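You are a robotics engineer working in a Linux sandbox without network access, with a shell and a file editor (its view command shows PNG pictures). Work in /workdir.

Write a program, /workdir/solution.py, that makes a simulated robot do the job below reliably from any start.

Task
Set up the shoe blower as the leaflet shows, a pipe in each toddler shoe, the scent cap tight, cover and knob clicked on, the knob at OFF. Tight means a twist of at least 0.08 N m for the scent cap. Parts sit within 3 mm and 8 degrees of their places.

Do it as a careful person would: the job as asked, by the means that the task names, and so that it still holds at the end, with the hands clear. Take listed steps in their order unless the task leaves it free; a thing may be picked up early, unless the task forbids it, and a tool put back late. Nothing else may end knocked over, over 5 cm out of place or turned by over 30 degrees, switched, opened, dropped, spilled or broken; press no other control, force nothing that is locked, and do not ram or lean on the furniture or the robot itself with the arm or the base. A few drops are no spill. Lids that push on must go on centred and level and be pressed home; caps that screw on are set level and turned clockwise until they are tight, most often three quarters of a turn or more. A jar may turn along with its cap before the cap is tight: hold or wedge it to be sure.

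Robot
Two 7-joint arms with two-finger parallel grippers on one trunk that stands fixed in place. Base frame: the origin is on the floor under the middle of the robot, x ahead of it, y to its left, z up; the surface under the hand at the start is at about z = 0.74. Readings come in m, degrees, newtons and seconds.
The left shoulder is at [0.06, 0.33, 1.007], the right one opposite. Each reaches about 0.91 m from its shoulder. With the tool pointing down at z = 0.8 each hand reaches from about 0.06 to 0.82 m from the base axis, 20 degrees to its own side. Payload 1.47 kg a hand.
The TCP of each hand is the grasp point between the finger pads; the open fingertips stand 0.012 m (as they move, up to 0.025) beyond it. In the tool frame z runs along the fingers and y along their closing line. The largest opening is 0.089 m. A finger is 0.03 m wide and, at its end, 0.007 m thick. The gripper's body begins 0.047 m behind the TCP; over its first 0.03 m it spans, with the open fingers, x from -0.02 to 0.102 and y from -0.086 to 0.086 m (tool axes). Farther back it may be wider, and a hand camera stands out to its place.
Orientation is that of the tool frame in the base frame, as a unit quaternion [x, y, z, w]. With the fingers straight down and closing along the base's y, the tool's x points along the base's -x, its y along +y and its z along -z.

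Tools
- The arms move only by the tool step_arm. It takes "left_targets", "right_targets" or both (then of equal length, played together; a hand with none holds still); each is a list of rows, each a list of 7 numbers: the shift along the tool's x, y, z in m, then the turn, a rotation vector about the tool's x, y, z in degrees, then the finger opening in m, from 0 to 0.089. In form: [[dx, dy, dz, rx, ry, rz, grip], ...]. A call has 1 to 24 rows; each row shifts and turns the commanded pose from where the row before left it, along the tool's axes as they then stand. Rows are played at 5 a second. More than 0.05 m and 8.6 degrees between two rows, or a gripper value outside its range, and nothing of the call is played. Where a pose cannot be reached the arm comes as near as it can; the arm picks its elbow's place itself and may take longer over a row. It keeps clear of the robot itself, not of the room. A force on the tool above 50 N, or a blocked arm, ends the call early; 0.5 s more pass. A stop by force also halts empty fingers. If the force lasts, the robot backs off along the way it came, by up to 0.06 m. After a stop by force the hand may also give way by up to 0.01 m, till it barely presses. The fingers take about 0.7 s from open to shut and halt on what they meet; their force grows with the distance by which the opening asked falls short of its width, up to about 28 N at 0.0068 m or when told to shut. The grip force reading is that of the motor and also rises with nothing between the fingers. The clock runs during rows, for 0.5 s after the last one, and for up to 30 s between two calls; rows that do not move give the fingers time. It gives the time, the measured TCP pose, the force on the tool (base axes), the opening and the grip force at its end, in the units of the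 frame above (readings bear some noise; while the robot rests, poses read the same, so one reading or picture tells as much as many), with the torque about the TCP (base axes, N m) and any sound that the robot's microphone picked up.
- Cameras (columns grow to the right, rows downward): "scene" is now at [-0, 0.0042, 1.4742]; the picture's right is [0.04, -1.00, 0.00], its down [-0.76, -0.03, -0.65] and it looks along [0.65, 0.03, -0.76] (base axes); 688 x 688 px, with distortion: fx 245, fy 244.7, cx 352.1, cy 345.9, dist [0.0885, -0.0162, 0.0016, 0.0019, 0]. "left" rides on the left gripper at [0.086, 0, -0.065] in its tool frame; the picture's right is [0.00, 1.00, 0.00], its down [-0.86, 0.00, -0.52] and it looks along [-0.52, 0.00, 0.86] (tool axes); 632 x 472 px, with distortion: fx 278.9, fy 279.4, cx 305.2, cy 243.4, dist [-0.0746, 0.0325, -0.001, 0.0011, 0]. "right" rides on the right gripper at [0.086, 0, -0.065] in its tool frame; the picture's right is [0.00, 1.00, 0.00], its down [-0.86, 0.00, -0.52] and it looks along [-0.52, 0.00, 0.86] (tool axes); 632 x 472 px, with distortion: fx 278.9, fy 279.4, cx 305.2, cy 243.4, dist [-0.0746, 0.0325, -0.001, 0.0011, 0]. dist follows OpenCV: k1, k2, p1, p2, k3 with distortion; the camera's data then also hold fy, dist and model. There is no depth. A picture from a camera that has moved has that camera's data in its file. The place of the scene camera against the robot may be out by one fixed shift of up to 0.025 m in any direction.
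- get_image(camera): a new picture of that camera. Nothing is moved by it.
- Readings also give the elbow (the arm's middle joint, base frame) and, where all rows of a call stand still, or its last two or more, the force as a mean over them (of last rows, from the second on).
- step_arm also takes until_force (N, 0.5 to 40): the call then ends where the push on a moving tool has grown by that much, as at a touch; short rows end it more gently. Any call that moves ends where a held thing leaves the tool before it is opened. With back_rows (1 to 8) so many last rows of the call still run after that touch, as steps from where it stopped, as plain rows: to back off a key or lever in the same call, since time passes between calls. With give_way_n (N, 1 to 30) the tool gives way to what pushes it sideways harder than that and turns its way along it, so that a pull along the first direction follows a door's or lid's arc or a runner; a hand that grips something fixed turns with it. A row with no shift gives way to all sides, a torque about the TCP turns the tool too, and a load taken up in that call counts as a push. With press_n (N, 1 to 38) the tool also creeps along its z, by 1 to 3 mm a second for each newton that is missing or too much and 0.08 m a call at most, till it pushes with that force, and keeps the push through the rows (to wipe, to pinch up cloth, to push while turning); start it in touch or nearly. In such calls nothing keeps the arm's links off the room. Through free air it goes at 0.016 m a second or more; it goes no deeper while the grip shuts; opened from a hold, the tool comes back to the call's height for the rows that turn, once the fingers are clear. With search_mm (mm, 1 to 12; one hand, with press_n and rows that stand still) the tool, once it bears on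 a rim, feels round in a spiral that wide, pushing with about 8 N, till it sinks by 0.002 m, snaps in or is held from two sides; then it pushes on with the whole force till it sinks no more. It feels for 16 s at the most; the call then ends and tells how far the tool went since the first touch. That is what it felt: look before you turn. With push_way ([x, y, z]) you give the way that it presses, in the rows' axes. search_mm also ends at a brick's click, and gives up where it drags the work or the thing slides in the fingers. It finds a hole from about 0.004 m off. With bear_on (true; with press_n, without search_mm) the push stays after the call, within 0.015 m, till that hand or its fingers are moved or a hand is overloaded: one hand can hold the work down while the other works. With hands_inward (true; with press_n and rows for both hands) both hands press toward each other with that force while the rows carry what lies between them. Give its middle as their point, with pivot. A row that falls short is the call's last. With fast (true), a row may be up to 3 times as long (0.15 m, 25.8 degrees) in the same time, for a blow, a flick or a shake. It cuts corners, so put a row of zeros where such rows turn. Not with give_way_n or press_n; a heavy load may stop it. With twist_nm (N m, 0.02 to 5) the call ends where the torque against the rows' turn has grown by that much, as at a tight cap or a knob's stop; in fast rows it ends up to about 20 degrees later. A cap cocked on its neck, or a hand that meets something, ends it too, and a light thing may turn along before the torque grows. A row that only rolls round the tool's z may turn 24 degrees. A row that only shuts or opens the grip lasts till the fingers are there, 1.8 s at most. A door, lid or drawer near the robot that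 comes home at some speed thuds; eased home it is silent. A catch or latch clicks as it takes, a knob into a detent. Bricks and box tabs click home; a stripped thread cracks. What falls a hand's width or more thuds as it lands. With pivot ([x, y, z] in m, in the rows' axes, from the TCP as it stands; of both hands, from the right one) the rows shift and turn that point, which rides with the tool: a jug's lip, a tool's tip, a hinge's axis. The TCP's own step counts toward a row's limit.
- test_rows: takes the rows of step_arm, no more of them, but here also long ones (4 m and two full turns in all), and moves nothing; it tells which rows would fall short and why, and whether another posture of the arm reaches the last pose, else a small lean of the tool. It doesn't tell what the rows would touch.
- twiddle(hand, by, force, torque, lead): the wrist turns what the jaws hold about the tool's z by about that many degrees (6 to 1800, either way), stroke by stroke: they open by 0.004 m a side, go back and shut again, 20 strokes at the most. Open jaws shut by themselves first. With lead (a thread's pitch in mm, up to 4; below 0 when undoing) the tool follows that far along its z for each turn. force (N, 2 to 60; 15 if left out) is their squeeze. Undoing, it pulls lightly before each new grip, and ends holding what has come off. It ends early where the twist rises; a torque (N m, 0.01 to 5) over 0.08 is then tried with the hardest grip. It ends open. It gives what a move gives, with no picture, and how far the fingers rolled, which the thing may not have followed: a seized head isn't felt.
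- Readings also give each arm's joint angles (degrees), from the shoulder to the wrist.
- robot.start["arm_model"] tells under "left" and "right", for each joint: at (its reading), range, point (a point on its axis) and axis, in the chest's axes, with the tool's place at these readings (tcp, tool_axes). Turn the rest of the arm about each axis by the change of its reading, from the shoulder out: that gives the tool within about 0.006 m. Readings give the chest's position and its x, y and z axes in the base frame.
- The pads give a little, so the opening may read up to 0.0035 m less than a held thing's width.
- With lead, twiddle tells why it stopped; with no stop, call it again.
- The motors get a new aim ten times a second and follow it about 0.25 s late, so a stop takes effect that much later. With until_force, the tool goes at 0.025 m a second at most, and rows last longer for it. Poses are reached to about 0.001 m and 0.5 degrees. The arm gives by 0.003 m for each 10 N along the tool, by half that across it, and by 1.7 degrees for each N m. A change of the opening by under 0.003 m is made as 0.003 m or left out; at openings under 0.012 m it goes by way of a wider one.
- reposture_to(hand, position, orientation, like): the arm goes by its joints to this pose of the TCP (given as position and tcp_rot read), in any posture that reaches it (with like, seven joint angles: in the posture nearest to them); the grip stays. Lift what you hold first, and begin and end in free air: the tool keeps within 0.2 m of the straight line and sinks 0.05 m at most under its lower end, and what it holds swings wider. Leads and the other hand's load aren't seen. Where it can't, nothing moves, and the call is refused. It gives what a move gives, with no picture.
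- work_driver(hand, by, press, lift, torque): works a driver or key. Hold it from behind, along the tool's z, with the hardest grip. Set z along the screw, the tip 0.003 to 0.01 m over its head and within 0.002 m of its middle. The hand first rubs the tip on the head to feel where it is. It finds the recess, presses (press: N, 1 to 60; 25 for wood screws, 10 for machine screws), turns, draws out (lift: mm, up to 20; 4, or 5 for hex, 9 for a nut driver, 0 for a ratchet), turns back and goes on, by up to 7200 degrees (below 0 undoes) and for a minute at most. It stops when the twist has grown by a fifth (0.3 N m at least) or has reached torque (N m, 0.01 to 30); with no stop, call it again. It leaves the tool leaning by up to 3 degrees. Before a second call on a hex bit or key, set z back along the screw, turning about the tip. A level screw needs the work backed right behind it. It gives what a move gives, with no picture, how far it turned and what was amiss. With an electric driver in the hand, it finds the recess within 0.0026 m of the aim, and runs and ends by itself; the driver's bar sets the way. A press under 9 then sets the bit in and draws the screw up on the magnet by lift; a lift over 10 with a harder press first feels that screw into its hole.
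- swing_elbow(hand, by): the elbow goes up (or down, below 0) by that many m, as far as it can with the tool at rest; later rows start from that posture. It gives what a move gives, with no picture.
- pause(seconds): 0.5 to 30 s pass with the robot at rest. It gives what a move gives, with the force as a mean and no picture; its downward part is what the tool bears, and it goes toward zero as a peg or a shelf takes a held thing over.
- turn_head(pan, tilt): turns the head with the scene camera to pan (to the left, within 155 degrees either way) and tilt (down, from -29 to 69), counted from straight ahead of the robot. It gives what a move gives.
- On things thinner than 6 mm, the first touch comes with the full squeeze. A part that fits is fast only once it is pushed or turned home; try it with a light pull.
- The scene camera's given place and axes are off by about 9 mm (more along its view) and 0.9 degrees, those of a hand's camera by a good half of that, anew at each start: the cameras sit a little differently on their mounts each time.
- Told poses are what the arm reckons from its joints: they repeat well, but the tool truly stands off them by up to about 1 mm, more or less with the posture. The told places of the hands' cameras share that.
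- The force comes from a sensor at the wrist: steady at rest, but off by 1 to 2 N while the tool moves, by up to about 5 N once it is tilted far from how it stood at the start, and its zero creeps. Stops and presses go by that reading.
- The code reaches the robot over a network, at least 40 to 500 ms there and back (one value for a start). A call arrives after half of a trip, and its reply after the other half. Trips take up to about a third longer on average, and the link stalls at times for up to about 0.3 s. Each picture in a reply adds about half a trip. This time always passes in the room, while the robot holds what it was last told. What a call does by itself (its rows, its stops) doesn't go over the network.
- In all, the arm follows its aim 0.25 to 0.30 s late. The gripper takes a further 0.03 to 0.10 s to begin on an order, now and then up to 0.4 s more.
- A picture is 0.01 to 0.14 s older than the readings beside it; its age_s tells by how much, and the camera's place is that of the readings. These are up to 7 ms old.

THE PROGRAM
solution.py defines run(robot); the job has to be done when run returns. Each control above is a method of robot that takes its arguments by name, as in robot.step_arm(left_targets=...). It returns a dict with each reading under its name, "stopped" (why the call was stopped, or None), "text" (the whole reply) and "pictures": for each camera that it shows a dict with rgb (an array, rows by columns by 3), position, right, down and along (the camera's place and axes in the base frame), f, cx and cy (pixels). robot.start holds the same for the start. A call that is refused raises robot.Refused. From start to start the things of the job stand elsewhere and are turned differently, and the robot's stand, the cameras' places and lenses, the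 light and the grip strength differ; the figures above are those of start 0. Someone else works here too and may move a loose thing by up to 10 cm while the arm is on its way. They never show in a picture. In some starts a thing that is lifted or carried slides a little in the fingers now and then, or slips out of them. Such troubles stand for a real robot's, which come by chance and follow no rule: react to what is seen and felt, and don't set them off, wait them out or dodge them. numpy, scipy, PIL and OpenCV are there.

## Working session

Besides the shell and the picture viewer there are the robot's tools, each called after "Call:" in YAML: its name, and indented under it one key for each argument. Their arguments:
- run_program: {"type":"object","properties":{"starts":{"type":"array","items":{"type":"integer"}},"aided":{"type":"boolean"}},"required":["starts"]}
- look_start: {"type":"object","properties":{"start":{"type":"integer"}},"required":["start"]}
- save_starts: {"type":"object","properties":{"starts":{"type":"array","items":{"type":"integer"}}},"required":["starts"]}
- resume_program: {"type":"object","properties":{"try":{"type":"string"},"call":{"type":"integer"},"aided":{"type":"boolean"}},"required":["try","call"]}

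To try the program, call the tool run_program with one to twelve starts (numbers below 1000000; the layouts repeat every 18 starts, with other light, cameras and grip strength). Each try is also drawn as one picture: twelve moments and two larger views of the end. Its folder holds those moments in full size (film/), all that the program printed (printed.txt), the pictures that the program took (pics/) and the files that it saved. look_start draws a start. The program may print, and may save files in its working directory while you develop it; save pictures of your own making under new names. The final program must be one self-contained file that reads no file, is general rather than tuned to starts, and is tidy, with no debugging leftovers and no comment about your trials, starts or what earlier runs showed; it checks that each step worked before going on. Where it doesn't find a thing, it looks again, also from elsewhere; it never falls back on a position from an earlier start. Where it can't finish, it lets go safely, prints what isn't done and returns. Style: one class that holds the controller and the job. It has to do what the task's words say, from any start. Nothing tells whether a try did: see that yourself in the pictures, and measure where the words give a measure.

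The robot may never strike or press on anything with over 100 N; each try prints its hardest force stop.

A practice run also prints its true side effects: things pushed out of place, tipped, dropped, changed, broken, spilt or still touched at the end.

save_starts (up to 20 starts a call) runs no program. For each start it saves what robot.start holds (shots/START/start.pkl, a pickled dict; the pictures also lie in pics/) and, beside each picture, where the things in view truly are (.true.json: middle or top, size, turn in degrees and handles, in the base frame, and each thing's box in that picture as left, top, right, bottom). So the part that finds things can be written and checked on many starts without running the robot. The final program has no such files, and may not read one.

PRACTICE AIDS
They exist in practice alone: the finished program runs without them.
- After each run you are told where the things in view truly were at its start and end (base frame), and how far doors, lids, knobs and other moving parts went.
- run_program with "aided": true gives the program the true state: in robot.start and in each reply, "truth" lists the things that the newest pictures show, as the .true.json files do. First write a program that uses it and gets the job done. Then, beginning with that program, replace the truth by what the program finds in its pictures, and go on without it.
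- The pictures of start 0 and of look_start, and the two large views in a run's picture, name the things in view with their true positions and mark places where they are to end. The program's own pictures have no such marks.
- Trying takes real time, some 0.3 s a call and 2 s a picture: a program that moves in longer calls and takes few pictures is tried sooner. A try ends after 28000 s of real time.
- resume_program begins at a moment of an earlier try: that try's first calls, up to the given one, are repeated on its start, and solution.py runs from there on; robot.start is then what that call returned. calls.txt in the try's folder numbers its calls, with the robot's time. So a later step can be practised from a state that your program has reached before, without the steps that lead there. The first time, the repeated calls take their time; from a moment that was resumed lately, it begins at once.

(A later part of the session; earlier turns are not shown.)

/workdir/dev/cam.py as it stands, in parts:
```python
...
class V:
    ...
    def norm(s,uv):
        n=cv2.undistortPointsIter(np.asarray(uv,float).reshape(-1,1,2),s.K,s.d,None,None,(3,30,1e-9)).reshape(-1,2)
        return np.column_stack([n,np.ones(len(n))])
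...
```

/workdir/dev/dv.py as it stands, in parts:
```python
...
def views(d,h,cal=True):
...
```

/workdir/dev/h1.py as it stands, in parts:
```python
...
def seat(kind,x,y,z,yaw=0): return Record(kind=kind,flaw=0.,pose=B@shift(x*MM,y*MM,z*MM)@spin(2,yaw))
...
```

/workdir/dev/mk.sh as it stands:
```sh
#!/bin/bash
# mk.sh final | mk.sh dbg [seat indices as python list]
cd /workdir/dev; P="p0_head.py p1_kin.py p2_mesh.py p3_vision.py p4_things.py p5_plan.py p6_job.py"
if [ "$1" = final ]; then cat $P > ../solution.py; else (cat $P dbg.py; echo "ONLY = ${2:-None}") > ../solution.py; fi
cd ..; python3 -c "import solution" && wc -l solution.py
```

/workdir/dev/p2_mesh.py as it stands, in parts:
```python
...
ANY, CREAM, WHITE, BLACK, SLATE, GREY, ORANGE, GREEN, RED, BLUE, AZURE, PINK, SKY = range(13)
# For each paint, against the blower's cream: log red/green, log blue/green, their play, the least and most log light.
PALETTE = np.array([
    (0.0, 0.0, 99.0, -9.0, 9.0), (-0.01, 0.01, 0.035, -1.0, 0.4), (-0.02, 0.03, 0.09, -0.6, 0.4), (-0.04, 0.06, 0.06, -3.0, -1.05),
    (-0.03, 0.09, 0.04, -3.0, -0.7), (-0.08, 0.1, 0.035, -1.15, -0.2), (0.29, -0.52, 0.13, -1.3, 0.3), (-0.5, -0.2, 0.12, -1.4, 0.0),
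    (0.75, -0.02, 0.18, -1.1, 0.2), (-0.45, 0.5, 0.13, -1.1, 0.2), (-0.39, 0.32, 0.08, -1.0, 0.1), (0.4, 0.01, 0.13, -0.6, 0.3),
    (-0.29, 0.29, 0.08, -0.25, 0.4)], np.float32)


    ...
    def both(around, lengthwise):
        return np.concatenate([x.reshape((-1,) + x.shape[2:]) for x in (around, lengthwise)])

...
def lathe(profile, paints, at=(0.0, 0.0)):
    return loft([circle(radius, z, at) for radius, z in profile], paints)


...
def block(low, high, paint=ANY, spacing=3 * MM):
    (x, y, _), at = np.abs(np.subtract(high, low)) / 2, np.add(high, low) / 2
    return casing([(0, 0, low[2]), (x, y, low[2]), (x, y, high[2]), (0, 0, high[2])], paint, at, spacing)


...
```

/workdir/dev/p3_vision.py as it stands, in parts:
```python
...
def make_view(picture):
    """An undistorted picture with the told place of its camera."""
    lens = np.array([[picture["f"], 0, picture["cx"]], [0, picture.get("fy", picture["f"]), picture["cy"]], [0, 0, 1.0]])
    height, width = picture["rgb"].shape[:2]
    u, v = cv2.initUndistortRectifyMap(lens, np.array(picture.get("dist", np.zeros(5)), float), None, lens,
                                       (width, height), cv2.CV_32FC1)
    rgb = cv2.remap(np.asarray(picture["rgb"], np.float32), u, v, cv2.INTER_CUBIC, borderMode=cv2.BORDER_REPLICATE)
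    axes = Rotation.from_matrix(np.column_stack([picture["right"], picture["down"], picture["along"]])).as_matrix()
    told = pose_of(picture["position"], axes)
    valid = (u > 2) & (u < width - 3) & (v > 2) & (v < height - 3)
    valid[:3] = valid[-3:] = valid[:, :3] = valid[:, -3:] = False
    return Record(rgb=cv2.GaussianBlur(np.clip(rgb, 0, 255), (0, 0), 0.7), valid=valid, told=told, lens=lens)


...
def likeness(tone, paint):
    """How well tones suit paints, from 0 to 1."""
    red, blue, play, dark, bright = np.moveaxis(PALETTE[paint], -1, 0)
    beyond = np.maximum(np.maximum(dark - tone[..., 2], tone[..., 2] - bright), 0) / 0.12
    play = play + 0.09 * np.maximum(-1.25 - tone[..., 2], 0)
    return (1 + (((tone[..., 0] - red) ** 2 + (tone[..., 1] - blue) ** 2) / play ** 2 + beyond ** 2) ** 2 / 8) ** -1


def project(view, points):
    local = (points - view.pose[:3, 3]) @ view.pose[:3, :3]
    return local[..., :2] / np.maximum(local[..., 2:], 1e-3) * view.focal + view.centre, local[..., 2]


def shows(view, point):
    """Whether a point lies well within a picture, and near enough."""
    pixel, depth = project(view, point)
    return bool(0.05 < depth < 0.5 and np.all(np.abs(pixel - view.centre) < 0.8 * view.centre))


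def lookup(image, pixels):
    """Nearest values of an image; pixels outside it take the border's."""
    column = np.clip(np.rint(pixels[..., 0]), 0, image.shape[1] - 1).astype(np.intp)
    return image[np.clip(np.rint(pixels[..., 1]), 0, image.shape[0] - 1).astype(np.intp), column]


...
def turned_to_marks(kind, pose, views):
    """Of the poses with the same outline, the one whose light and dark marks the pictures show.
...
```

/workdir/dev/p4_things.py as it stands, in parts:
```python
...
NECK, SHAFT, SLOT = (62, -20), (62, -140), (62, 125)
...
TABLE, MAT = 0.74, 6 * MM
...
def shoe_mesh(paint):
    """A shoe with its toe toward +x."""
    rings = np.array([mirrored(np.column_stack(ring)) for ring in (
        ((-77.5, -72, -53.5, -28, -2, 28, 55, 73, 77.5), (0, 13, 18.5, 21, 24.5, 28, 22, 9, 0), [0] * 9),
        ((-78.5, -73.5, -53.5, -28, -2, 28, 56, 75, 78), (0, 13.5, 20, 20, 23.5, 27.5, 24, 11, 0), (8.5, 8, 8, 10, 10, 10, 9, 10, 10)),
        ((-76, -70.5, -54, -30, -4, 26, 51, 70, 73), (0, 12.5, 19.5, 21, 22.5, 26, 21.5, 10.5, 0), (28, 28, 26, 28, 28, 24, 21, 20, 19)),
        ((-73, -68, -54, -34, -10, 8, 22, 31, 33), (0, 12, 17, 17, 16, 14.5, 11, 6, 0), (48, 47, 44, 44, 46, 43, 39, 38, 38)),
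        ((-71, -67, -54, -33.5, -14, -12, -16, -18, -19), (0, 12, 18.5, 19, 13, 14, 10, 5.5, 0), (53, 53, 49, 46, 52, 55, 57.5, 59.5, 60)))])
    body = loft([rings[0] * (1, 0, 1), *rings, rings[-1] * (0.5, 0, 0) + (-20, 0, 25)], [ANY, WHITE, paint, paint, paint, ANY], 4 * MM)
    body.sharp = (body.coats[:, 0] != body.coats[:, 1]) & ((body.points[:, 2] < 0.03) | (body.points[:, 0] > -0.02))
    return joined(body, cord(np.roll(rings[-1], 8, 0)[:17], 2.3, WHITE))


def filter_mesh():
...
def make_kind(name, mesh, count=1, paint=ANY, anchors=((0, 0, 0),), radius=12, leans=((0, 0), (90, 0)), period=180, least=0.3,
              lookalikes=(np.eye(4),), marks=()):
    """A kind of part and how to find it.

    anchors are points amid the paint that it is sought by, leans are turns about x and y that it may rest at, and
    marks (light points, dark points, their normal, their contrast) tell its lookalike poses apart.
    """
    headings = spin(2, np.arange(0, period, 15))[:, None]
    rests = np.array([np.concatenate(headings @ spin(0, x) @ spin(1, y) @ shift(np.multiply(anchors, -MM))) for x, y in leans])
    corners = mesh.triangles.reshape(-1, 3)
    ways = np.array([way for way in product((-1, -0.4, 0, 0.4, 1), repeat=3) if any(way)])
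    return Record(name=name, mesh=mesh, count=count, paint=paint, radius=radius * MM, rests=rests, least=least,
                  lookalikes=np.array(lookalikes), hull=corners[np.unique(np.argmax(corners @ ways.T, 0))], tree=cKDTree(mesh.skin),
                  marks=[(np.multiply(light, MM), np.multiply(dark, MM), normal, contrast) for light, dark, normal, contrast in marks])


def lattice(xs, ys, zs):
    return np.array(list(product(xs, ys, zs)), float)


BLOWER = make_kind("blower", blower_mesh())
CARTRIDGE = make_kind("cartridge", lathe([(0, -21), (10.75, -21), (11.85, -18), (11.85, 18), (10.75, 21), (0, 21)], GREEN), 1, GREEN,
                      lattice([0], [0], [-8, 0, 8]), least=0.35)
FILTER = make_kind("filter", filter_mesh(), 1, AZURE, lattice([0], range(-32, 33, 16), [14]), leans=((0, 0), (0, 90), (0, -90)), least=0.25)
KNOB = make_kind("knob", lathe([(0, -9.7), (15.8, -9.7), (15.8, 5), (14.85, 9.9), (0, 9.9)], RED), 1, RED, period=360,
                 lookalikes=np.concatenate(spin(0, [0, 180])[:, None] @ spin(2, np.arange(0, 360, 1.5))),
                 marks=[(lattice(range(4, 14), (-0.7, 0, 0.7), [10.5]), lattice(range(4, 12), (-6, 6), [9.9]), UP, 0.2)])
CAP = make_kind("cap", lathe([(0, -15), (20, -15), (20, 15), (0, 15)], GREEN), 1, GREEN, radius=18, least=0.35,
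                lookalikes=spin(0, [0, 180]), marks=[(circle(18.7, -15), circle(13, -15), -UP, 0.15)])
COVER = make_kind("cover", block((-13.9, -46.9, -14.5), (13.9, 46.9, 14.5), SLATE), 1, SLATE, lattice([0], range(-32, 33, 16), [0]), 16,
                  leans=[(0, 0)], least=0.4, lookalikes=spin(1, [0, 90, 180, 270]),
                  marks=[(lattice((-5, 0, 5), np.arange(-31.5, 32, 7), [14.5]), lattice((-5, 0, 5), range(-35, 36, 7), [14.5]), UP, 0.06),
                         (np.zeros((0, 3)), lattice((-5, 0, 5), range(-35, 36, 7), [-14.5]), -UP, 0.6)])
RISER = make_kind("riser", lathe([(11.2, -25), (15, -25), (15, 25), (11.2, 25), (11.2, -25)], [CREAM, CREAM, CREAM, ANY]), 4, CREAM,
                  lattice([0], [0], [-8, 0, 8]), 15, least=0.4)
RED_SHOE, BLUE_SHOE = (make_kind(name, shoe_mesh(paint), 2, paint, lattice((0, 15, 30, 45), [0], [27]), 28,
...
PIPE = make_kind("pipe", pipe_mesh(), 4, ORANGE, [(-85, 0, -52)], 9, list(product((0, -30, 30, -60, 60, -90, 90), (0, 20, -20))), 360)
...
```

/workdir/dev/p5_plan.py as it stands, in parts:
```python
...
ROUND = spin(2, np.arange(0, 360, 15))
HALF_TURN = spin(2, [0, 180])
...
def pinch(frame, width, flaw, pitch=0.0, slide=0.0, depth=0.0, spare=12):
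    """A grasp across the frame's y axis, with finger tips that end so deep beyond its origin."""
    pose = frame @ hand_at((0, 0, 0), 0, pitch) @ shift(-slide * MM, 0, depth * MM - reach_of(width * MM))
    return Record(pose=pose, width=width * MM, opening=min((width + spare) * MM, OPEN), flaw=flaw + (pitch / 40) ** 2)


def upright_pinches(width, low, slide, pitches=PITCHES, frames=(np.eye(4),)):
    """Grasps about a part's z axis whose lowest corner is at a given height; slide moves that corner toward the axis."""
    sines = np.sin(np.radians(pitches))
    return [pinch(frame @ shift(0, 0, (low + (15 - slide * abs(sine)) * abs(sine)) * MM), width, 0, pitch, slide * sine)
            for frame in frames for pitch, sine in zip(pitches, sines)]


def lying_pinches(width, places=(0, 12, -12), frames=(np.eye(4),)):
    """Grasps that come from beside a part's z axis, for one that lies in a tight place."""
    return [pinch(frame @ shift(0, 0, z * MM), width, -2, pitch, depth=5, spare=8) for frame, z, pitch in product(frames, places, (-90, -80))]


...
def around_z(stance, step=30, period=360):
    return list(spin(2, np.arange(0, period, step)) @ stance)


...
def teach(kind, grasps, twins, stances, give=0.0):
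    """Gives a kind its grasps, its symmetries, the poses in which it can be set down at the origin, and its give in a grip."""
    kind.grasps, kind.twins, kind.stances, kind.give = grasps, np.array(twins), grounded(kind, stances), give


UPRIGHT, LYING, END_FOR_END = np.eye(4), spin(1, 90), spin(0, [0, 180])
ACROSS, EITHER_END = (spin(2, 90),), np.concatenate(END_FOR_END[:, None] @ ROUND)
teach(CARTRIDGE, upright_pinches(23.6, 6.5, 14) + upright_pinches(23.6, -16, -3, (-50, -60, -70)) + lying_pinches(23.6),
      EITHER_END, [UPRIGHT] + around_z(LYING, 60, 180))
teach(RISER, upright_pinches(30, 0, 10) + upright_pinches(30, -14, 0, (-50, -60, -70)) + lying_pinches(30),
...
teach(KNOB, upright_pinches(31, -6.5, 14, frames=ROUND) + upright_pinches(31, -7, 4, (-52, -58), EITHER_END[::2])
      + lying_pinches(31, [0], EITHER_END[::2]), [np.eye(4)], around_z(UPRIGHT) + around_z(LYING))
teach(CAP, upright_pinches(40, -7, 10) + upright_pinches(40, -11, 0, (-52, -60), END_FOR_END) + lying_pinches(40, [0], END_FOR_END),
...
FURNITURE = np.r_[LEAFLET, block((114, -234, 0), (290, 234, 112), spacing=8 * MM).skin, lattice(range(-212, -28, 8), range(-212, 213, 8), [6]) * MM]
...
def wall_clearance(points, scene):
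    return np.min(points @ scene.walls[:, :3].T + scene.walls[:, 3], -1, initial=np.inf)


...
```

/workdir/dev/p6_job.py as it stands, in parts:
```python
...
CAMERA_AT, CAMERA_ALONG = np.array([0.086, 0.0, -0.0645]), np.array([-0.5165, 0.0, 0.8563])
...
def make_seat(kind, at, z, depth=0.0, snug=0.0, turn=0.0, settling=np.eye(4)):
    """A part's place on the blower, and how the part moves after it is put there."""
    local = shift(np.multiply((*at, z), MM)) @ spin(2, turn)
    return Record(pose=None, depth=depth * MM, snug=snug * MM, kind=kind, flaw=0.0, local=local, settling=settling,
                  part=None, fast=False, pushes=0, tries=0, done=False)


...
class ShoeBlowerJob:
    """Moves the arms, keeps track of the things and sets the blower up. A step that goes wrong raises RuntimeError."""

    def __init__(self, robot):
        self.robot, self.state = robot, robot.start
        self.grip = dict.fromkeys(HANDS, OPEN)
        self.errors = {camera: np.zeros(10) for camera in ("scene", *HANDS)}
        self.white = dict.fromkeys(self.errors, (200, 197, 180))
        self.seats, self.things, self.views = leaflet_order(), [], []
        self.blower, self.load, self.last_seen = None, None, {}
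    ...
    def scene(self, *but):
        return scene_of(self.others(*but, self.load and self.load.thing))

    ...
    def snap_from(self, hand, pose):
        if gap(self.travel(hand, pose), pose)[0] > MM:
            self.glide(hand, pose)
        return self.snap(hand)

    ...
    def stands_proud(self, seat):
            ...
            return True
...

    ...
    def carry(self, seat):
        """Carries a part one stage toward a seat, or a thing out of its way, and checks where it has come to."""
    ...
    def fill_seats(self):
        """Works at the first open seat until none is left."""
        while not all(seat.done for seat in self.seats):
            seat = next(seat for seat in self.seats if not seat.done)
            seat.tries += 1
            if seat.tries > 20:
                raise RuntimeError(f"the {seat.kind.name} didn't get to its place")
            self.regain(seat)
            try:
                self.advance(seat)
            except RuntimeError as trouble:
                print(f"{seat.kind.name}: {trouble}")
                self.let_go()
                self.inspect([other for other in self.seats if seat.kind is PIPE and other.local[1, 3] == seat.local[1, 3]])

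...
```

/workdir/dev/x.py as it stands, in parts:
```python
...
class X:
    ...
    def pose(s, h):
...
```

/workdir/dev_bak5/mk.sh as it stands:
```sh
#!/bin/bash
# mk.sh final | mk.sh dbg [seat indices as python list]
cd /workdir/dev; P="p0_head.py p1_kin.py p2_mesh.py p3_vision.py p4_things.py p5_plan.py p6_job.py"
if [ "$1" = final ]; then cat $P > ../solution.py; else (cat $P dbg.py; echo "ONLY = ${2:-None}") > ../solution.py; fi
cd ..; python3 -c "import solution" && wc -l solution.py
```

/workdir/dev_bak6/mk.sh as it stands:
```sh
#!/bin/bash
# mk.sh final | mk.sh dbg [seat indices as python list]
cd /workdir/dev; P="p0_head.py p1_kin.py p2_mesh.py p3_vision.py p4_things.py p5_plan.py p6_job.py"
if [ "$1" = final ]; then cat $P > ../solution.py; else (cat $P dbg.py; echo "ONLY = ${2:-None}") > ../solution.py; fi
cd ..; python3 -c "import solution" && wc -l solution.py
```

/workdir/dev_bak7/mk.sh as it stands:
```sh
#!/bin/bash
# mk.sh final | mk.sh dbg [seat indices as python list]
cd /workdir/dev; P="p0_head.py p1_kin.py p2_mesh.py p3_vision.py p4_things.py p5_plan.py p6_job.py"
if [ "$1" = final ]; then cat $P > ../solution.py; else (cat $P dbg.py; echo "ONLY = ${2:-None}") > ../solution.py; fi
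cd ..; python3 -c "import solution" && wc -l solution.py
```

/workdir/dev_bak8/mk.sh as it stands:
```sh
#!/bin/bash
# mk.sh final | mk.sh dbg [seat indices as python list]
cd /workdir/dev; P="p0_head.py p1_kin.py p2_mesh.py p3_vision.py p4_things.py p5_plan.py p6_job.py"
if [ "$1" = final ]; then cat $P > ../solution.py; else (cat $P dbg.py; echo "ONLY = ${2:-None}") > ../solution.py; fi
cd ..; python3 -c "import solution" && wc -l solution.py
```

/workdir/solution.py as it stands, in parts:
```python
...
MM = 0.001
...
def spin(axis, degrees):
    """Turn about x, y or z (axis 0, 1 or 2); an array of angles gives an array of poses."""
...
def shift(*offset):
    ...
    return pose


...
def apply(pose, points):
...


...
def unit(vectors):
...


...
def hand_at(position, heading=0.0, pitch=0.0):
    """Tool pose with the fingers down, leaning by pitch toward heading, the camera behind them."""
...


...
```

```bash
cd /workdir; dev/mk.sh final; python3 - <<'EOF'
import ast,re,collections
src=open('solution.py').read(); tree=ast.parse(src)
words=collections.Counter(re.findall(r'[A-Za-z_]\w*',src))
names=set()
for n in ast.walk(tree):
    if isinstance(n,(ast.FunctionDef,ast.ClassDef)): names.add(n.name)
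    if isinstance(n,ast.Name) and isinstance(n.ctx,ast.Store): names.add(n.id)
    if isinstance(n,ast.alias): names.add(n.asname or n.name)
    if isinstance(n,ast.arg): names.add(n.arg)
print('once:',[n for n in names if words[n]<2])
for f in ast.walk(tree):
    if isinstance(f,ast.FunctionDef):
        st={n.id for n in ast.walk(f) if isinstance(n,ast.Name) and isinstance(n.ctx,ast.Store)}|{a.arg for a in f.args.args}
        ld={n.id for n in ast.walk(f) if isinstance(n,ast.Name) and isinstance(n.ctx,ast.Load)}
        if st-ld-{'_'}: print(f.name,st-ld-{'_'})
L=src.split('\n'); print([ (w,sum(len(l)>w for l in L)) for w in (120,125,130,135,140,145)])
print([ (i+1,l) for i,l in enumerate(L) if '#' in l and '----' not in l])
EOF
grep -n "print(\|open(" solution.py; python3 -m pyflakes solution.py; python3 -m black --version; python3 -m pycodestyle --version
```

```text
1852 solution.py
once: ['__init__']
misfit {'self'}
[(120, 107), (125, 76), (130, 49), (135, 24), (140, 9), (145, 5)]
[(160, "# For each paint, against the blower's cream: log red/green, log blue/green, their play, the least and most log light."), (268, '# Doubts in a pose: three shifts and three turns.'), (1059, '# Camera places (x, y, height, heading, pitch) and the zones that they show, all counted from the blower.')]
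457:def imprint(view, mesh, pose, screens):
1513:        carry.edges = imprint(self.snap(hand), thing.kind.mesh, thing.pose, self.screens(thing))
1822:                print(f"{seat.kind.name}: {trouble}")
1841:            print(f"Stopped: {trouble}")
1848:        print("Not done: " + ", ".join(missing) if missing else "The shoe blower is set up.")
python3.13: No module named pyflakes
python3.13: No module named black
python3.13: No module named pycodestyle
```

```bash
cd /workdir; cp solution.py /tmp/before.py; cat > dev/wrap.py <<'EOF'
import io,tokenize,sys,glob
W=125
def wrap(src):
    changed=True; skipped=set(); done=[]
    while changed:
        changed=False; L=src.split('\n'); toks=list(tokenize.generate_tokens(io.StringIO(src).readline))
        for i,l in enumerate(L):
            if len(l)<=W or l in skipped: continue
            stack=[]; cands=[]; prev=None; infs=0
            for t in toks:
                if t.start[0]>i+1: break
                if t.type==tokenize.FSTRING_START: infs+=1
                if t.type==tokenize.FSTRING_END: infs-=1
                if t.start[0]==i+1 and stack and prev and prev.end[0]==i+1 and not infs and t.string not in (')',']','}','\n',''):
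                    kind=0 if t.string=='for' else 1 if prev.string==',' else 0.5 if t.string in('if','else','and','or') else 2 if t.string in('+','-','|','&') and l[t.end[1]]==' ' and l[t.start[1]-1]==' ' else None
                    if kind is not None:
                        a=l[:t.start[1]].rstrip(); b=' '*stack[-1]+l[t.start[1]:]
                        if len(a)<=W and len(b)<=W-1 and stack[-1]<75: cands.append((len(stack)*3+kind+abs(len(a)-len(b))/100,a,b))
                if t.string in '([{' and t.type==tokenize.OP: stack.append(t.end[1])
                if t.string in ')]}' and t.type==tokenize.OP: stack.pop()
                prev=t
            if cands:
                _,a,b=min(cands); L[i:i+1]=[a,b]; src='\n'.join(L); changed=True; done.append((a,b)); break
            skipped.add(l)
    return src,done,skipped
for f in sorted(glob.glob('/workdir/dev/p[0-6]_*.py')):
    s,d,k=wrap(open(f).read()); open(f,'w').write(s)
    for a,b in d: print(a); print(b)
    for l in k: print('SKIP',f[13:15],l)
EOF
python3 dev/wrap.py
```

```text
SKIP p1         usable = (margin > 4) & (q[..., 3] > 36) & (np.abs(q[..., 4]) < 110) & ((elbow[..., 2] > 0.02) & (outward > -0.45))[..., None]
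    (0.0, 0.0, 99.0, -9.0, 9.0), (-0.01, 0.01, 0.035, -1.0, 0.4),
                    (-0.02, 0.03, 0.09, -0.6, 0.4), (-0.04, 0.06, 0.06, -3.0, -1.05),
    (-0.03, 0.09, 0.04, -3.0, -0.7), (-0.08, 0.1, 0.035, -1.15, -0.2),
                    (0.29, -0.52, 0.13, -1.3, 0.3), (-0.5, -0.2, 0.12, -1.4, 0.0),
    (0.75, -0.02, 0.18, -1.1, 0.2), (-0.45, 0.5, 0.13, -1.1, 0.2),
                    (-0.39, 0.32, 0.08, -1.0, 0.1), (0.4, 0.01, 0.13, -0.6, 0.3),
    sharp = (np.sum(sides[:, 0] * sides[:, 1],
                    1) < 0.75) | (coats[:, 0] != coats[:, 1]) | both(border, np.zeros(paints.shape, bool))
    credit *= (0.2 + 0.8 * likeness(tone[:, 5:-1],
                                    line.coats[:, :1])) * (0.2 + 0.8 * likeness(tone[:, 1:-5], line.coats[:, 1:]))
        change = np.linalg.solve(weighted @ motion + stiffness,
                                 weighted @ ((share * places).sum(1) / total) - stiffness @ drift)
        weight = np.sum(normals * unit(view.pose[:3, 3] - points),
                        1) * lookup(view.valid, pixels) * (paints != ANY) / depth ** 2
    offsets = np.take_along_axis(places, credit.argmax(1)[:, None],
                                 1) * line.across / view.focal * project(view, line.points)[1][:, None]
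    return Record(**{**vars(mesh), "triangles": mesh.triangles[:0], "points": points,
                     "tangents": mesh.tangents[index], "coats": line.coats[keep],
    guesses = [(held, HELD, FINE), *[(shift(0, 0, -sag * MM) @ held, SAGGED, FINE) for sag in (4, 8, 12)],
               (held, SLIPPED, WIDE)]
        sums[2:] += [np.bincount(which, w, len(poses))
                     for w in (weight * likeness(lookup(view.tone, pixels), paints[index]), weight)]
        weight = np.maximum(facing - 0.25, 0) * lookup(view.clear,
                                                       light).all(1) * lookup(view.clear, dark).all(1) / depth[:, 0] ** 2
SKIP p3     """The mesh with its edges where a picture truly shows them, and with the screened ones: it finds the thing again from that side."""
    rounding = [(55.2 + 4.7 * np.cos(a), 205.1 + 4.7 * np.cos(a), 40.3 + 4.7 * np.sin(a))
                for a in np.radians([0, 30, 60, 90])]
    plug = [(np.eye(4), radius, z)
            for radius, z in ((0, -41.5), (10.7, -41.5), (10.7, -25), (13.9, -25), (13.9, -20), (10.5, -20))]
    nozzle = [(shift(-85, 0, 0) @ spin(1, 180), radius, z)
              for radius, z in ((10.5, 35.5), (10.5, 43), (7.3, 49.5), (5.9, 71), (0, 71))]
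        ((-78.5, -73.5, -53.5, -28, -2, 28, 56, 75, 78),
         (0, 13.5, 20, 20, 23.5, 27.5, 24, 11, 0), (8.5, 8, 8, 10, 10, 10, 9, 10, 10)),
        ((-76, -70.5, -54, -30, -4, 26, 51, 70, 73),
         (0, 12.5, 19.5, 21, 22.5, 26, 21.5, 10.5, 0), (28, 28, 26, 28, 28, 24, 21, 20, 19)),
        ((-73, -68, -54, -34, -10, 8, 22, 31, 33),
         (0, 12, 17, 17, 16, 14.5, 11, 6, 0), (48, 47, 44, 44, 46, 43, 39, 38, 38)),
        ((-71, -67, -54, -33.5, -14, -12, -16, -18, -19),
         (0, 12, 18.5, 19, 13, 14, 10, 5.5, 0), (53, 53, 49, 46, 52, 55, 57.5, 59.5, 60)))])
    body = loft([rings[0] * (1, 0, 1), *rings, rings[-1] * (0.5, 0, 0) + (-20, 0, 25)],
                [ANY, WHITE, paint, paint, paint, ANY], 4 * MM)
def make_kind(name, mesh, count=1, paint=ANY, anchors=((0, 0, 0),),
              radius=12, leans=((0, 0), (90, 0)), period=180, least=0.3,
    rests = np.array([np.concatenate(headings @ spin(0, x) @ spin(1, y) @ shift(np.multiply(anchors, -MM)))
                      for x, y in leans])
                  lookalikes=np.array(lookalikes),
                  hull=corners[np.unique(np.argmax(corners @ ways.T, 0))], tree=cKDTree(mesh.skin),
                  marks=[(np.multiply(light, MM), np.multiply(dark, MM), normal, contrast)
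                         for light, dark, normal, contrast in marks])
CARTRIDGE = make_kind("cartridge",
                      lathe([(0, -21), (10.75, -21), (11.85, -18), (11.85, 18), (10.75, 21), (0, 21)], GREEN), 1, GREEN,
FILTER = make_kind("filter", filter_mesh(), 1, AZURE, lattice([0], range(-32, 33, 16), [14]),
                   leans=((0, 0), (0, 90), (0, -90)), least=0.25)
COVER = make_kind("cover", block((-13.9, -46.9, -14.5), (13.9, 46.9, 14.5), SLATE),
                  1, SLATE, lattice([0], range(-32, 33, 16), [0]), 16,
                  marks=[(lattice((-5, 0, 5), np.arange(-31.5, 32, 7), [14.5]),
                          lattice((-5, 0, 5), range(-35, 36, 7), [14.5]), UP, 0.06),
RISER = make_kind("riser", lathe([(11.2, -25), (15, -25), (15, 25), (11.2, 25), (11.2, -25)], [CREAM, CREAM, CREAM, ANY]),
                  4, CREAM,
                                 ((0, 0), (90, 0), (-90, 0)), 360, 0.23)
                       for name, paint in (("red shoe", RED), ("blue shoe", BLUE)))
PIPE = make_kind("pipe", pipe_mesh(), 4, ORANGE, [(-85, 0, -52)], 9,
                 list(product((0, -30, 30, -60, 60, -90, 90), (0, 20, -20))), 360)
                                *[lathe([(15, 8), (15, 45), (11.5, 45), (11.5, 8)], [GREY, GREY, ANY], (0, y))
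                                  for y in CUPS]))
    grid = np.stack(np.meshgrid(np.arange(0.1, 1.1, cell), np.arange(-0.7, 0.7, cell), [TABLE + MAT], indexing="ij"),
                    -1)[:, :, 0]
SKIP p4     """A U of tube: its bar runs from the origin along -x, the plug stands below the origin and the nozzle below the far end."""
    return [pinch(frame @ shift(0, 0, z * MM), width, -2, pitch, depth=5, spare=8)
            for frame, z, pitch in product(frames, places, (-90, -80))]
    across = [pinch(shift(x * MM, 0, 0.026) @ spin(2, heading) @ spin(0, roll),
                    44, flaw + (roll / 14) ** 2, pitch, depth=10, spare=20)
    bar = [pinch(shift(x * MM, 0, 0) @ spin(2, heading) @ spin(0, roll), 21,
                 flaw + (heading == 0) + (roll / 45) ** 2, pitch, depth=depth)
               ((-28, 0), (-55, 1)), (0, 180), [(roll, 9 - abs(roll) / 15) for roll in range(-90, 91, 15)],
                                                                   (-30, -15, 0, 15))]
teach(FILTER, upright_pinches(13.6, 7, 0, frames=ACROSS)
      + upright_pinches(79.8, 7, 10) + upright_pinches(79.8, -17, -3.5, (-58, -62))
teach(CAP, upright_pinches(40, -7, 10) + upright_pinches(40, -11, 0, (-52, -60), END_FOR_END)
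      + lying_pinches(40, [0], END_FOR_END),
teach(COVER,
      upright_pinches(27.8, -4, 0, frames=ACROSS) + upright_pinches(27.8, -9, 0, (-45, -55), spin(1, [0, 180]) @ ACROSS[0])
      + upright_pinches(29, -9, 0, (-45, -55), LYING @ spin(2, [90, -90])),
      HALF_TURN, around_z(UPRIGHT, 30, 180) + around_z(spin(0, 90)))
teach(PIPE, pipe_pinches(), [np.eye(4)],
      [pose for side in (90, -90) for pose in around_z(spin(0, side) @ shift(0.04, 0, 0.02), 45)])
DETOURS = [(0.0, ()),
           *product((0.0, 0.04, 0.09, 0.16), ((0.5,), (0.15, 0.85), (0.0, 0.5, 1.0), (0.0, 0.25, 0.5, 0.75, 1.0)))]
FURNITURE = np.r_[LEAFLET, block((114, -234, 0), (290, 234, 112), spacing=8 * MM).skin,
                  lattice(range(-212, -28, 8), range(-212, 213, 8), [6]) * MM]
        apply(thing.pose, np.r_[thing.kind.mesh.skin, FURNITURE] if thing.kind is BLOWER else thing.kind.mesh.skin[::3])
                                       for thing in things])
    least = np.minimum(corners[..., 2] - np.repeat(floors, 8),
                       wall_clearance(corners, scene)).reshape(len(tools), -1, 8).min(-1, initial=far)
    points = np.concatenate([chain[..., 1:-1, :] + share * np.diff(chain[..., 1:, :], axis=-2) for share in (0, 0.33, 0.67)],
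                            -2)
    return np.min([scene.tree.query(points, distance_upper_bound=0.15)[0],
                   points[..., 2] - TABLE, wall_clearance(points, scene)], (0, -1)) - 0.05
        rooms.append(np.minimum(scene.tree.query(points, distance_upper_bound=0.03)[0],
                                points[..., 2] - TABLE - 8 * MM).min(1))
    return all(np.all(room > np.minimum(0.025, np.minimum(room[0] + 0.2 * gone[0], room[-1] + 0.2 * gone[1]) - 3 * MM))
               for room in rooms)
SKIP p5     """Whether the arm, the gripper and its load stay clear along a path; near its ends they may be as close as they are there."""
SKIP p5     """Gives a kind its grasps, its symmetries, the poses in which it can be set down at the origin, and its give in a grip."""
SURVEY = {"left": ((-0.21, 0.02, 0.25, 0, 12), (-0.31, 0.22, 0.32, 35, 0),
                   (-0.06, 0.17, 0.29, 85, 0), (-0.10, 0.44, 0.32, -65, 0)),
          "right": ((-0.21, -0.16, 0.25, 55, 12), (-0.33, -0.34, 0.32, -20, 0),
                    (-0.12, -0.17, 0.28, -85, 0), (-0.06, -0.56, 0.29, 80, 0))}
    return [make_seat(CARTRIDGE, NECK, 66.3, 25, 19),
            make_seat(FILTER, SLOT, 67.4, 27, 19), make_seat(KNOB, SHAFT, 55.4, 10.5, 2),
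            *[make_seat(RED_SHOE if y > 0 else BLUE_SHOE, (SHOE_X, y), 6, turn=180)
              for y in sorted(SPIGOTS, key=abs, reverse=True)],
        poses = np.array([blend(start, goal, share)
                          for share in np.linspace(0, 1, int(max(distance / stride, angle / 7)) + 2)])
        sight = scene.tree.query(point + ways[:, None] * np.arange(0.04, distance, 0.008)[:, None],
                                 distance_upper_bound=0.04)[0]
                       + gap(tools, self.tool(hand))[1] / 120 + 30 * np.maximum(-SIDE[hand] * tools[:, 1, 3] - 0.05, 0)
                       for hand in HANDS]
                    views.append(self.snap_from(hand,
                                                self.blower.pose @ hand_at(position, heading, pitch) @ shift(-CAMERA_AT)))
                    self.things.append(Record(kind=kind, score=score, pose=turned_to_marks(kind, pose, views)
                                              if kind is KNOB else pose))
            guesses = [(shift(0, 0, part.pose[2, 3] - place.pose[2, 3]) @ place.pose, GUIDED, WIDE[2:]),
                       *seated_guesses(place), *guesses]
        return [station for station in stations
                if scene.tree.query(apply(station.pose, skin), distance_upper_bound=0.01)[0].min() > 3 * MM]
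        loose = [thing for kind in PARTS
                 for thing in (self.all_of(kind) if kind is PIPE else self.spare(kind)) if thing is not part]
        self.load = Record(hand=hand, thing=thing, grasp=grasp,
                           edges=squeezed(carry.edges, hold[1, :3], thing.kind.give), hold=hold, start=thing.pose)
                place, end = self.easiest_end([station for station in self.stations(thing) if not station.depth]
                                              or [make_place(self.load.start)])
                self.glide(hand, pose_of(np.r_[self.tool(hand)[:2, 3], TABLE], self.tool(hand)[:3, :3]),
                           4 * MM, until_force=3)
        return self.step(hand, np.tile(row, (count, 1, 1)),
                         pivot=apply(inverse(tool), seat.pose[None, :3, 3])[0].tolist(), **options)
            seat.part.pose = pose_of(np.r_[seat.pose[:2, 3], (self.tool(hand) @ self.load.hold)[2, 3]],
                                     seat.part.pose[:3, :3])
        return sideways < margin * (6 if seat.kind is PIPE
                                    else 3) * MM and angle < margin * 8 and not self.stands_proud(seat)
        near = carry.place.kind and np.all(np.abs(offset) < (0.012, 0.012,
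                                                             4 * MM)) and (seat.fast or angle < 14 and not seat.snug)
                    close = [view for view in views if shows(view, point)
                             and np.linalg.norm(view.pose[:3, 3] - point) < 0.25]
SKIP p6     """A place to put a part: how deep it goes in, how much of that takes a push, and the kind that belongs there for good."""
```

```bash
cd /workdir; cat > /tmp/fix.py <<'EOF'
import re
def edit(p,pairs):
    s=open('dev/'+p).read()
    for a,z,b in pairs:
        i=s.index(a); assert s.count(a)==1,(p,a); j=s.index(z,i)+len(z); s=s[:i]+b+s[j:]
    open('dev/'+p,'w').write(s)
edit('p1_kin.py',[('usable = (margin > 4)','[..., None]\n','''usable = ((margin > 4) & (q[..., 3] > 36) & (np.abs(q[..., 4]) < 110)
                  & ((elbow[..., 2] > 0.02) & (outward > -0.45))[..., None])
''')])
edit('p2_mesh.py',[('PALETTE = np.array([','np.float32)','''PALETTE = np.array([
    (0.0, 0.0, 99.0, -9.0, 9.0), (-0.01, 0.01, 0.035, -1.0, 0.4), (-0.02, 0.03, 0.09, -0.6, 0.4),
    (-0.04, 0.06, 0.06, -3.0, -1.05), (-0.03, 0.09, 0.04, -3.0, -0.7), (-0.08, 0.1, 0.035, -1.15, -0.2),
    (0.29, -0.52, 0.13, -1.3, 0.3), (-0.5, -0.2, 0.12, -1.4, 0.0), (0.75, -0.02, 0.18, -1.1, 0.2),
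    (-0.45, 0.5, 0.13, -1.1, 0.2), (-0.39, 0.32, 0.08, -1.0, 0.1), (0.4, 0.01, 0.13, -0.6, 0.3),
    (-0.29, 0.29, 0.08, -0.25, 0.4)], np.float32)'''),
('sharp = (np.sum(sides','bool))\n','''sharp = ((np.sum(sides[:, 0] * sides[:, 1], 1) < 0.75) | (coats[:, 0] != coats[:, 1])
             | both(border, np.zeros(paints.shape, bool)))
''')])
edit('p3_vision.py',[('credit *= (0.2 + 0.8','line.coats[:, 1:]))','''credit *= ((0.2 + 0.8 * likeness(tone[:, 5:-1], line.coats[:, :1]))
               * (0.2 + 0.8 * likeness(tone[:, 1:-5], line.coats[:, 1:])))'''),
('weight = np.sum(normals * unit','depth ** 2','''weight = (np.sum(normals * unit(view.pose[:3, 3] - points), 1)
                  * lookup(view.valid, pixels) * (paints != ANY) / depth ** 2)'''),
('offsets = np.take_along_axis(places, credit.argmax','[1][:, None]','''offsets = (np.take_along_axis(places, credit.argmax(1)[:, None], 1)
               * line.across / view.focal * project(view, line.points)[1][:, None])'''),
('weight = np.maximum(facing - 0.25','depth[:, 0] ** 2','''weight = (np.maximum(facing - 0.25, 0)
                  * lookup(view.clear, light).all(1) * lookup(view.clear, dark).all(1) / depth[:, 0] ** 2)'''),
('"""The mesh with its edges where a picture','side."""','"""The mesh with its edges where a picture shows them, plus the screened ones: it finds the thing from that side."""')])
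edit('p4_things.py',[('"""A U of tube','end."""','"""A U of tube: its bar runs from the origin along -x, with the plug below the origin and the nozzle at the far end."""'),
('        ((-77.5, -72, -53.5','59.5, 60)))])','''        ((-77.5, -72, -53.5, -28, -2, 28, 55, 73, 77.5),
         (0, 13, 18.5, 21, 24.5, 28, 22, 9, 0), [0] * 9),
        ((-78.5, -73.5, -53.5, -28, -2, 28, 56, 75, 78),
         (0, 13.5, 20, 20, 23.5, 27.5, 24, 11, 0), (8.5, 8, 8, 10, 10, 10, 9, 10, 10)),
        ((-76, -70.5, -54, -30, -4, 26, 51, 70, 73),
         (0, 12.5, 19.5, 21, 22.5, 26, 21.5, 10.5, 0), (28, 28, 26, 28, 28, 24, 21, 20, 19)),
        ((-73, -68, -54, -34, -10, 8, 22, 31, 33),
         (0, 12, 17, 17, 16, 14.5, 11, 6, 0), (48, 47, 44, 44, 46, 43, 39, 38, 38)),
        ((-71, -67, -54, -33.5, -14, -12, -16, -18, -19),
         (0, 12, 18.5, 19, 13, 14, 10, 5.5, 0), (53, 53, 49, 46, 52, 55, 57.5, 59.5, 60)))])'''),
('def make_kind(','marks=()):','''def make_kind(name, mesh, count=1, paint=ANY, anchors=((0, 0, 0),), radius=12, leans=((0, 0), (90, 0)), period=180,
              least=0.3, lookalikes=(np.eye(4),), marks=()):'''),
('CARTRIDGE = make_kind','least=0.35)','''CARTRIDGE = make_kind("cartridge", lathe([(0, -21), (10.75, -21), (11.85, -18), (11.85, 18), (10.75, 21), (0, 21)], GREEN),
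                      1, GREEN, lattice([0], [0], [-8, 0, 8]), least=0.35)'''),
('COVER = make_kind','[0]), 16,\n','''COVER = make_kind("cover", block((-13.9, -46.9, -14.5), (13.9, 46.9, 14.5), SLATE),
                  1, SLATE, lattice([0], range(-32, 33, 16), [0]), 16,
'''),
('RISER = make_kind','least=0.4)','''RISER = make_kind("riser", lathe([(11.2, -25), (15, -25), (15, 25), (11.2, 25), (11.2, -25)], [CREAM, CREAM, CREAM, ANY]),
                  4, CREAM, lattice([0], [0], [-8, 0, 8]), 15, least=0.4)'''),
('    grid = np.stack(np.meshgrid(np.arange(0.1','[:, :, 0]','''    xs, ys = np.arange(0.1, 1.1, cell), np.arange(-0.7, 0.7, cell)
    grid = np.stack(np.meshgrid(xs, ys, [TABLE + MAT], indexing="ij"), -1)[:, :, 0]''')])
edit('p5_plan.py',[('    bar = [pinch(','0, 15))]','''    rolls = [(roll, 9 - abs(roll) / 15) for roll in range(-90, 91, 15)]
    bar = [pinch(shift(x * MM, 0, 0) @ spin(2, heading) @ spin(0, roll),
                 21, flaw + (heading == 0) + (roll / 45) ** 2, pitch, depth=depth)
           for (x, flaw), heading, (roll, depth), pitch in product(((-28, 0), (-55, 1)), (0, 180), rolls, (-30, -15, 0, 15))]'''),
('teach(FILTER,','around_z(LYING, 60, 180))','''teach(FILTER, upright_pinches(13.6, 7, 0, frames=ACROSS) + upright_pinches(79.8, 7, 10)
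      + upright_pinches(79.8, -17, -3.5, (-58, -62)) + lying_pinches(44.8, frames=spin(0, [90, -90])),
      np.concatenate(END_FOR_END[:, None] @ HALF_TURN), around_z(UPRIGHT, 30, 180) + around_z(LYING, 60, 180))'''),
('teach(CAP,','around_z(LYING))','''teach(CAP, upright_pinches(40, -7, 10) + upright_pinches(40, -11, 0, (-52, -60), END_FOR_END)
      + lying_pinches(40, [0], END_FOR_END), ROUND, [UPRIGHT] + around_z(LYING))'''),
('teach(COVER,','ACROSS[0])\n','''teach(COVER, upright_pinches(27.8, -4, 0, frames=ACROSS)
      + upright_pinches(27.8, -9, 0, (-45, -55), spin(1, [0, 180]) @ ACROSS[0])
'''),
('        apply(thing.pose, np.r_[thing.kind.mesh.skin, FURN','things])','''        apply(thing.pose, np.r_[thing.kind.mesh.skin, FURNITURE] if thing.kind is BLOWER else thing.kind.mesh.skin[::3])
        for thing in things])'''),
('    least = np.minimum(corners[..., 2]','initial=far)','''    least = np.minimum(corners[..., 2] - np.repeat(floors, 8), wall_clearance(corners, scene))
    least = least.reshape(len(tools), -1, 8).min(-1, initial=far)'''),
('    points = np.concatenate([chain[..., 1:-1','- 0.05','''    links = np.diff(chain[..., 1:, :], axis=-2)
    points = np.concatenate([chain[..., 1:-1, :] + share * links for share in (0, 0.33, 0.67)], -2)
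    rooms = [scene.tree.query(points, distance_upper_bound=0.15)[0], points[..., 2] - TABLE, wall_clearance(points, scene)]
    return np.min(rooms, (0, -1)) - 0.05'''),
('"""Whether the arm, the gripper','there."""','"""Whether arm, gripper and load stay clear along a path; near its ends they may be as close as they are there."""'),
('"""Gives a kind its grasps','grip."""','"""Gives a kind its grasps, its symmetries, the poses in which it can be set down, and its give in a grip."""')])
edit('p6_job.py',[('"""A place to put a part','good."""','"""A place to put a part: how deep it goes in, how much of that takes a push, and the kind that belongs there."""'),
('    return [make_seat(CARTRIDGE','7, 3),\n','''    return [make_seat(CARTRIDGE, NECK, 66.3, 25, 19),
            make_seat(FILTER, SLOT, 67.4, 27, 19),
            make_seat(KNOB, SHAFT, 55.4, 10.5, 2),
            make_seat(CAP, NECK, 82, 3.7, settling=shift(0, 0, -6 * MM)),
            make_seat(COVER, SLOT, 79.5, 7, 3),
'''),
('                    views.append(self.snap_from(hand,','CAMERA_AT)))','''                    tool = self.blower.pose @ hand_at(position, heading, pitch) @ shift(-CAMERA_AT)
                    views.append(self.snap_from(hand, tool))'''),
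('                    self.things.append(Record(kind=kind, score=score','else pose))','''                    pose = turned_to_marks(kind, pose, views) if kind is KNOB else pose
                    self.things.append(Record(kind=kind, score=score, pose=pose))'''),
('        return sideways < margin * (6','stands_proud(seat)','''        play = (6 if seat.kind is PIPE else 3) * MM
        return sideways < margin * play and angle < margin * 8 and not self.stands_proud(seat)'''),
('        near = carry.place.kind and','seat.snug)','''        near = (carry.place.kind and np.all(np.abs(offset) < (0.012, 0.012, 4 * MM))
                and (seat.fast or angle < 14 and not seat.snug))'''),
('                    close = [view for view in views if','< 0.25]','''                    close = [view for view in views
                             if shows(view, point) and np.linalg.norm(view.pose[:3, 3] - point) < 0.25]''')])
EOF
python3 /tmp/fix.py && dev/mk.sh final && awk 'length>125' solution.py; python3 - <<'EOF'
import ast,difflib
a,b=(ast.unparse(ast.parse(open(f).read())).split('\n') for f in ('/tmp/before.py','/workdir/solution.py'))
for l in difflib.unified_diff(a,b,n=0,lineterm=''):
    if l[0] in '+-' and '"""' not in l: print(l[:200])
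EOF
grep -n "^class\|^def run\|^# ---\|    # ---" solution.py
```

```text
1918 solution.py
--- 
+++ 
-    grid = np.stack(np.meshgrid(np.arange(0.1, 1.1, cell), np.arange(-0.7, 0.7, cell), [TABLE + MAT], indexing='ij'), -1)[:, :, 0]
+    xs, ys = (np.arange(0.1, 1.1, cell), np.arange(-0.7, 0.7, cell))
+    grid = np.stack(np.meshgrid(xs, ys, [TABLE + MAT], indexing='ij'), -1)[:, :, 0]
-    bar = [pinch(shift(x * MM, 0, 0) @ spin(2, heading) @ spin(0, roll), 21, flaw + (heading == 0) + (roll / 45) ** 2, pitch, depth=depth) for (x, flaw), heading, (roll, depth), pitch in product(((-2
+    rolls = [(roll, 9 - abs(roll) / 15) for roll in range(-90, 91, 15)]
+    bar = [pinch(shift(x * MM, 0, 0) @ spin(2, heading) @ spin(0, roll), 21, flaw + (heading == 0) + (roll / 45) ** 2, pitch, depth=depth) for (x, flaw), heading, (roll, depth), pitch in product(((-2
-    least = np.minimum(corners[..., 2] - np.repeat(floors, 8), wall_clearance(corners, scene)).reshape(len(tools), -1, 8).min(-1, initial=far)
+    least = np.minimum(corners[..., 2] - np.repeat(floors, 8), wall_clearance(corners, scene))
+    least = least.reshape(len(tools), -1, 8).min(-1, initial=far)
-    points = np.concatenate([chain[..., 1:-1, :] + share * np.diff(chain[..., 1:, :], axis=-2) for share in (0, 0.33, 0.67)], -2)
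-    return np.min([scene.tree.query(points, distance_upper_bound=0.15)[0], points[..., 2] - TABLE, wall_clearance(points, scene)], (0, -1)) - 0.05
+    links = np.diff(chain[..., 1:, :], axis=-2)
+    points = np.concatenate([chain[..., 1:-1, :] + share * links for share in (0, 0.33, 0.67)], -2)
+    rooms = [scene.tree.query(points, distance_upper_bound=0.15)[0], points[..., 2] - TABLE, wall_clearance(points, scene)]
+    return np.min(rooms, (0, -1)) - 0.05
-                    views.append(self.snap_from(hand, self.blower.pose @ hand_at(position, heading, pitch) @ shift(-CAMERA_AT)))
+                    tool = self.blower.pose @ hand_at(position, heading, pitch) @ shift(-CAMERA_AT)
+                    views.append(self.snap_from(hand, tool))
-                    self.things.append(Record(kind=kind, score=score, pose=turned_to_marks(kind, pose, views) if kind is KNOB else pose))
+                    pose = turned_to_marks(kind, pose, views) if kind is KNOB else pose
+                    self.things.append(Record(kind=kind, score=score, pose=pose))
-        return sideways < margin * (6 if seat.kind is PIPE else 3) * MM and angle < margin * 8 and (not self.stands_proud(seat))
+        play = (6 if seat.kind is PIPE else 3) * MM
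+        return sideways < margin * play and angle < margin * 8 and (not self.stands_proud(seat))
19:# ---------------------------------------------------------------- poses (4 x 4 matrices)
102:# ---------------------------------------------------------------- the arms
158:# ---------------------------------------------------------------- shapes (given in mm, kept in m)
268:# ---------------------------------------------------------------- pictures
665:# ---------------------------------------------------------------- the blower and its parts
867:# ---------------------------------------------------------------- grasps
951:# ---------------------------------------------------------------- room to move
1098:# ---------------------------------------------------------------- the job
1149:class ShoeBlowerJob:
1161:    # ------------------------------------------------------------ moving
1302:    # ------------------------------------------------------------ looking
1504:    # ------------------------------------------------------------ carrying
1712:    # ------------------------------------------------------------ finishing a part
1817:    # ------------------------------------------------------------ the order of work
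1917:def run(robot):
```

```bash
cd /workdir; python3 - <<'EOF'
p='dev/p6_job.py'; s=open(p).read()
a='''            except RuntimeError as trouble:
                print(f"{seat.kind.name}: {trouble}")'''
assert s.count(a)==1; s=s.replace(a,a.replace('RuntimeError','(RuntimeError, ValueError)'))
a='''        except RuntimeError as trouble:
            print(f"Stopped'''
assert s.count(a)==1; s=s.replace(a,a.replace('RuntimeError','(RuntimeError, ValueError, self.robot.Refused)'))
open(p,'w').write(s)
EOF
dev/mk.sh final; cp solution.py dev/final1.py; tail -45 solution.py
```

```text
1918 solution.py
                    views += [view for view in close if not any(view is other for other in views)]
                    seat.done = self.is_home(seat)

    def fill_seats(self):
        """Works at the first open seat until none is left."""
        while not all(seat.done for seat in self.seats):
            seat = next(seat for seat in self.seats if not seat.done)
            seat.tries += 1
            if seat.tries > 20:
                raise RuntimeError(f"the {seat.kind.name} didn't get to its place")
            self.regain(seat)
            try:
                self.advance(seat)
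            except (RuntimeError, ValueError) as trouble:
                print(f"{seat.kind.name}: {trouble}")
                self.let_go()
                self.inspect([other for other in self.seats if seat.kind is PIPE and other.local[1, 3] == seat.local[1, 3]])

    def assemble(self):
        """Fills the seats, then looks the work over and mends what has shifted."""
        self.fill_seats()
        for _ in range(3):
            self.inspect([seat for seat in self.seats if seat.kind is not RISER])
            if all(seat.done for seat in self.seats):
                return
            self.fill_seats()

    def run(self):
        try:
            self.find_blower()
            self.survey()
            self.assemble()
        except (RuntimeError, ValueError, self.robot.Refused) as trouble:
            print(f"Stopped: {trouble}")
        finally:
            self.let_go()
            for hand in list(self.busy):
                with suppress(RuntimeError):
                    self.park(hand)
        missing = [seat.kind.name for seat in self.seats if not seat.done]
        print("Not done: " + ", ".join(missing) if missing else "The shoe blower is set up.")


def run(robot):
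    ShoeBlowerJob(robot).run()
```

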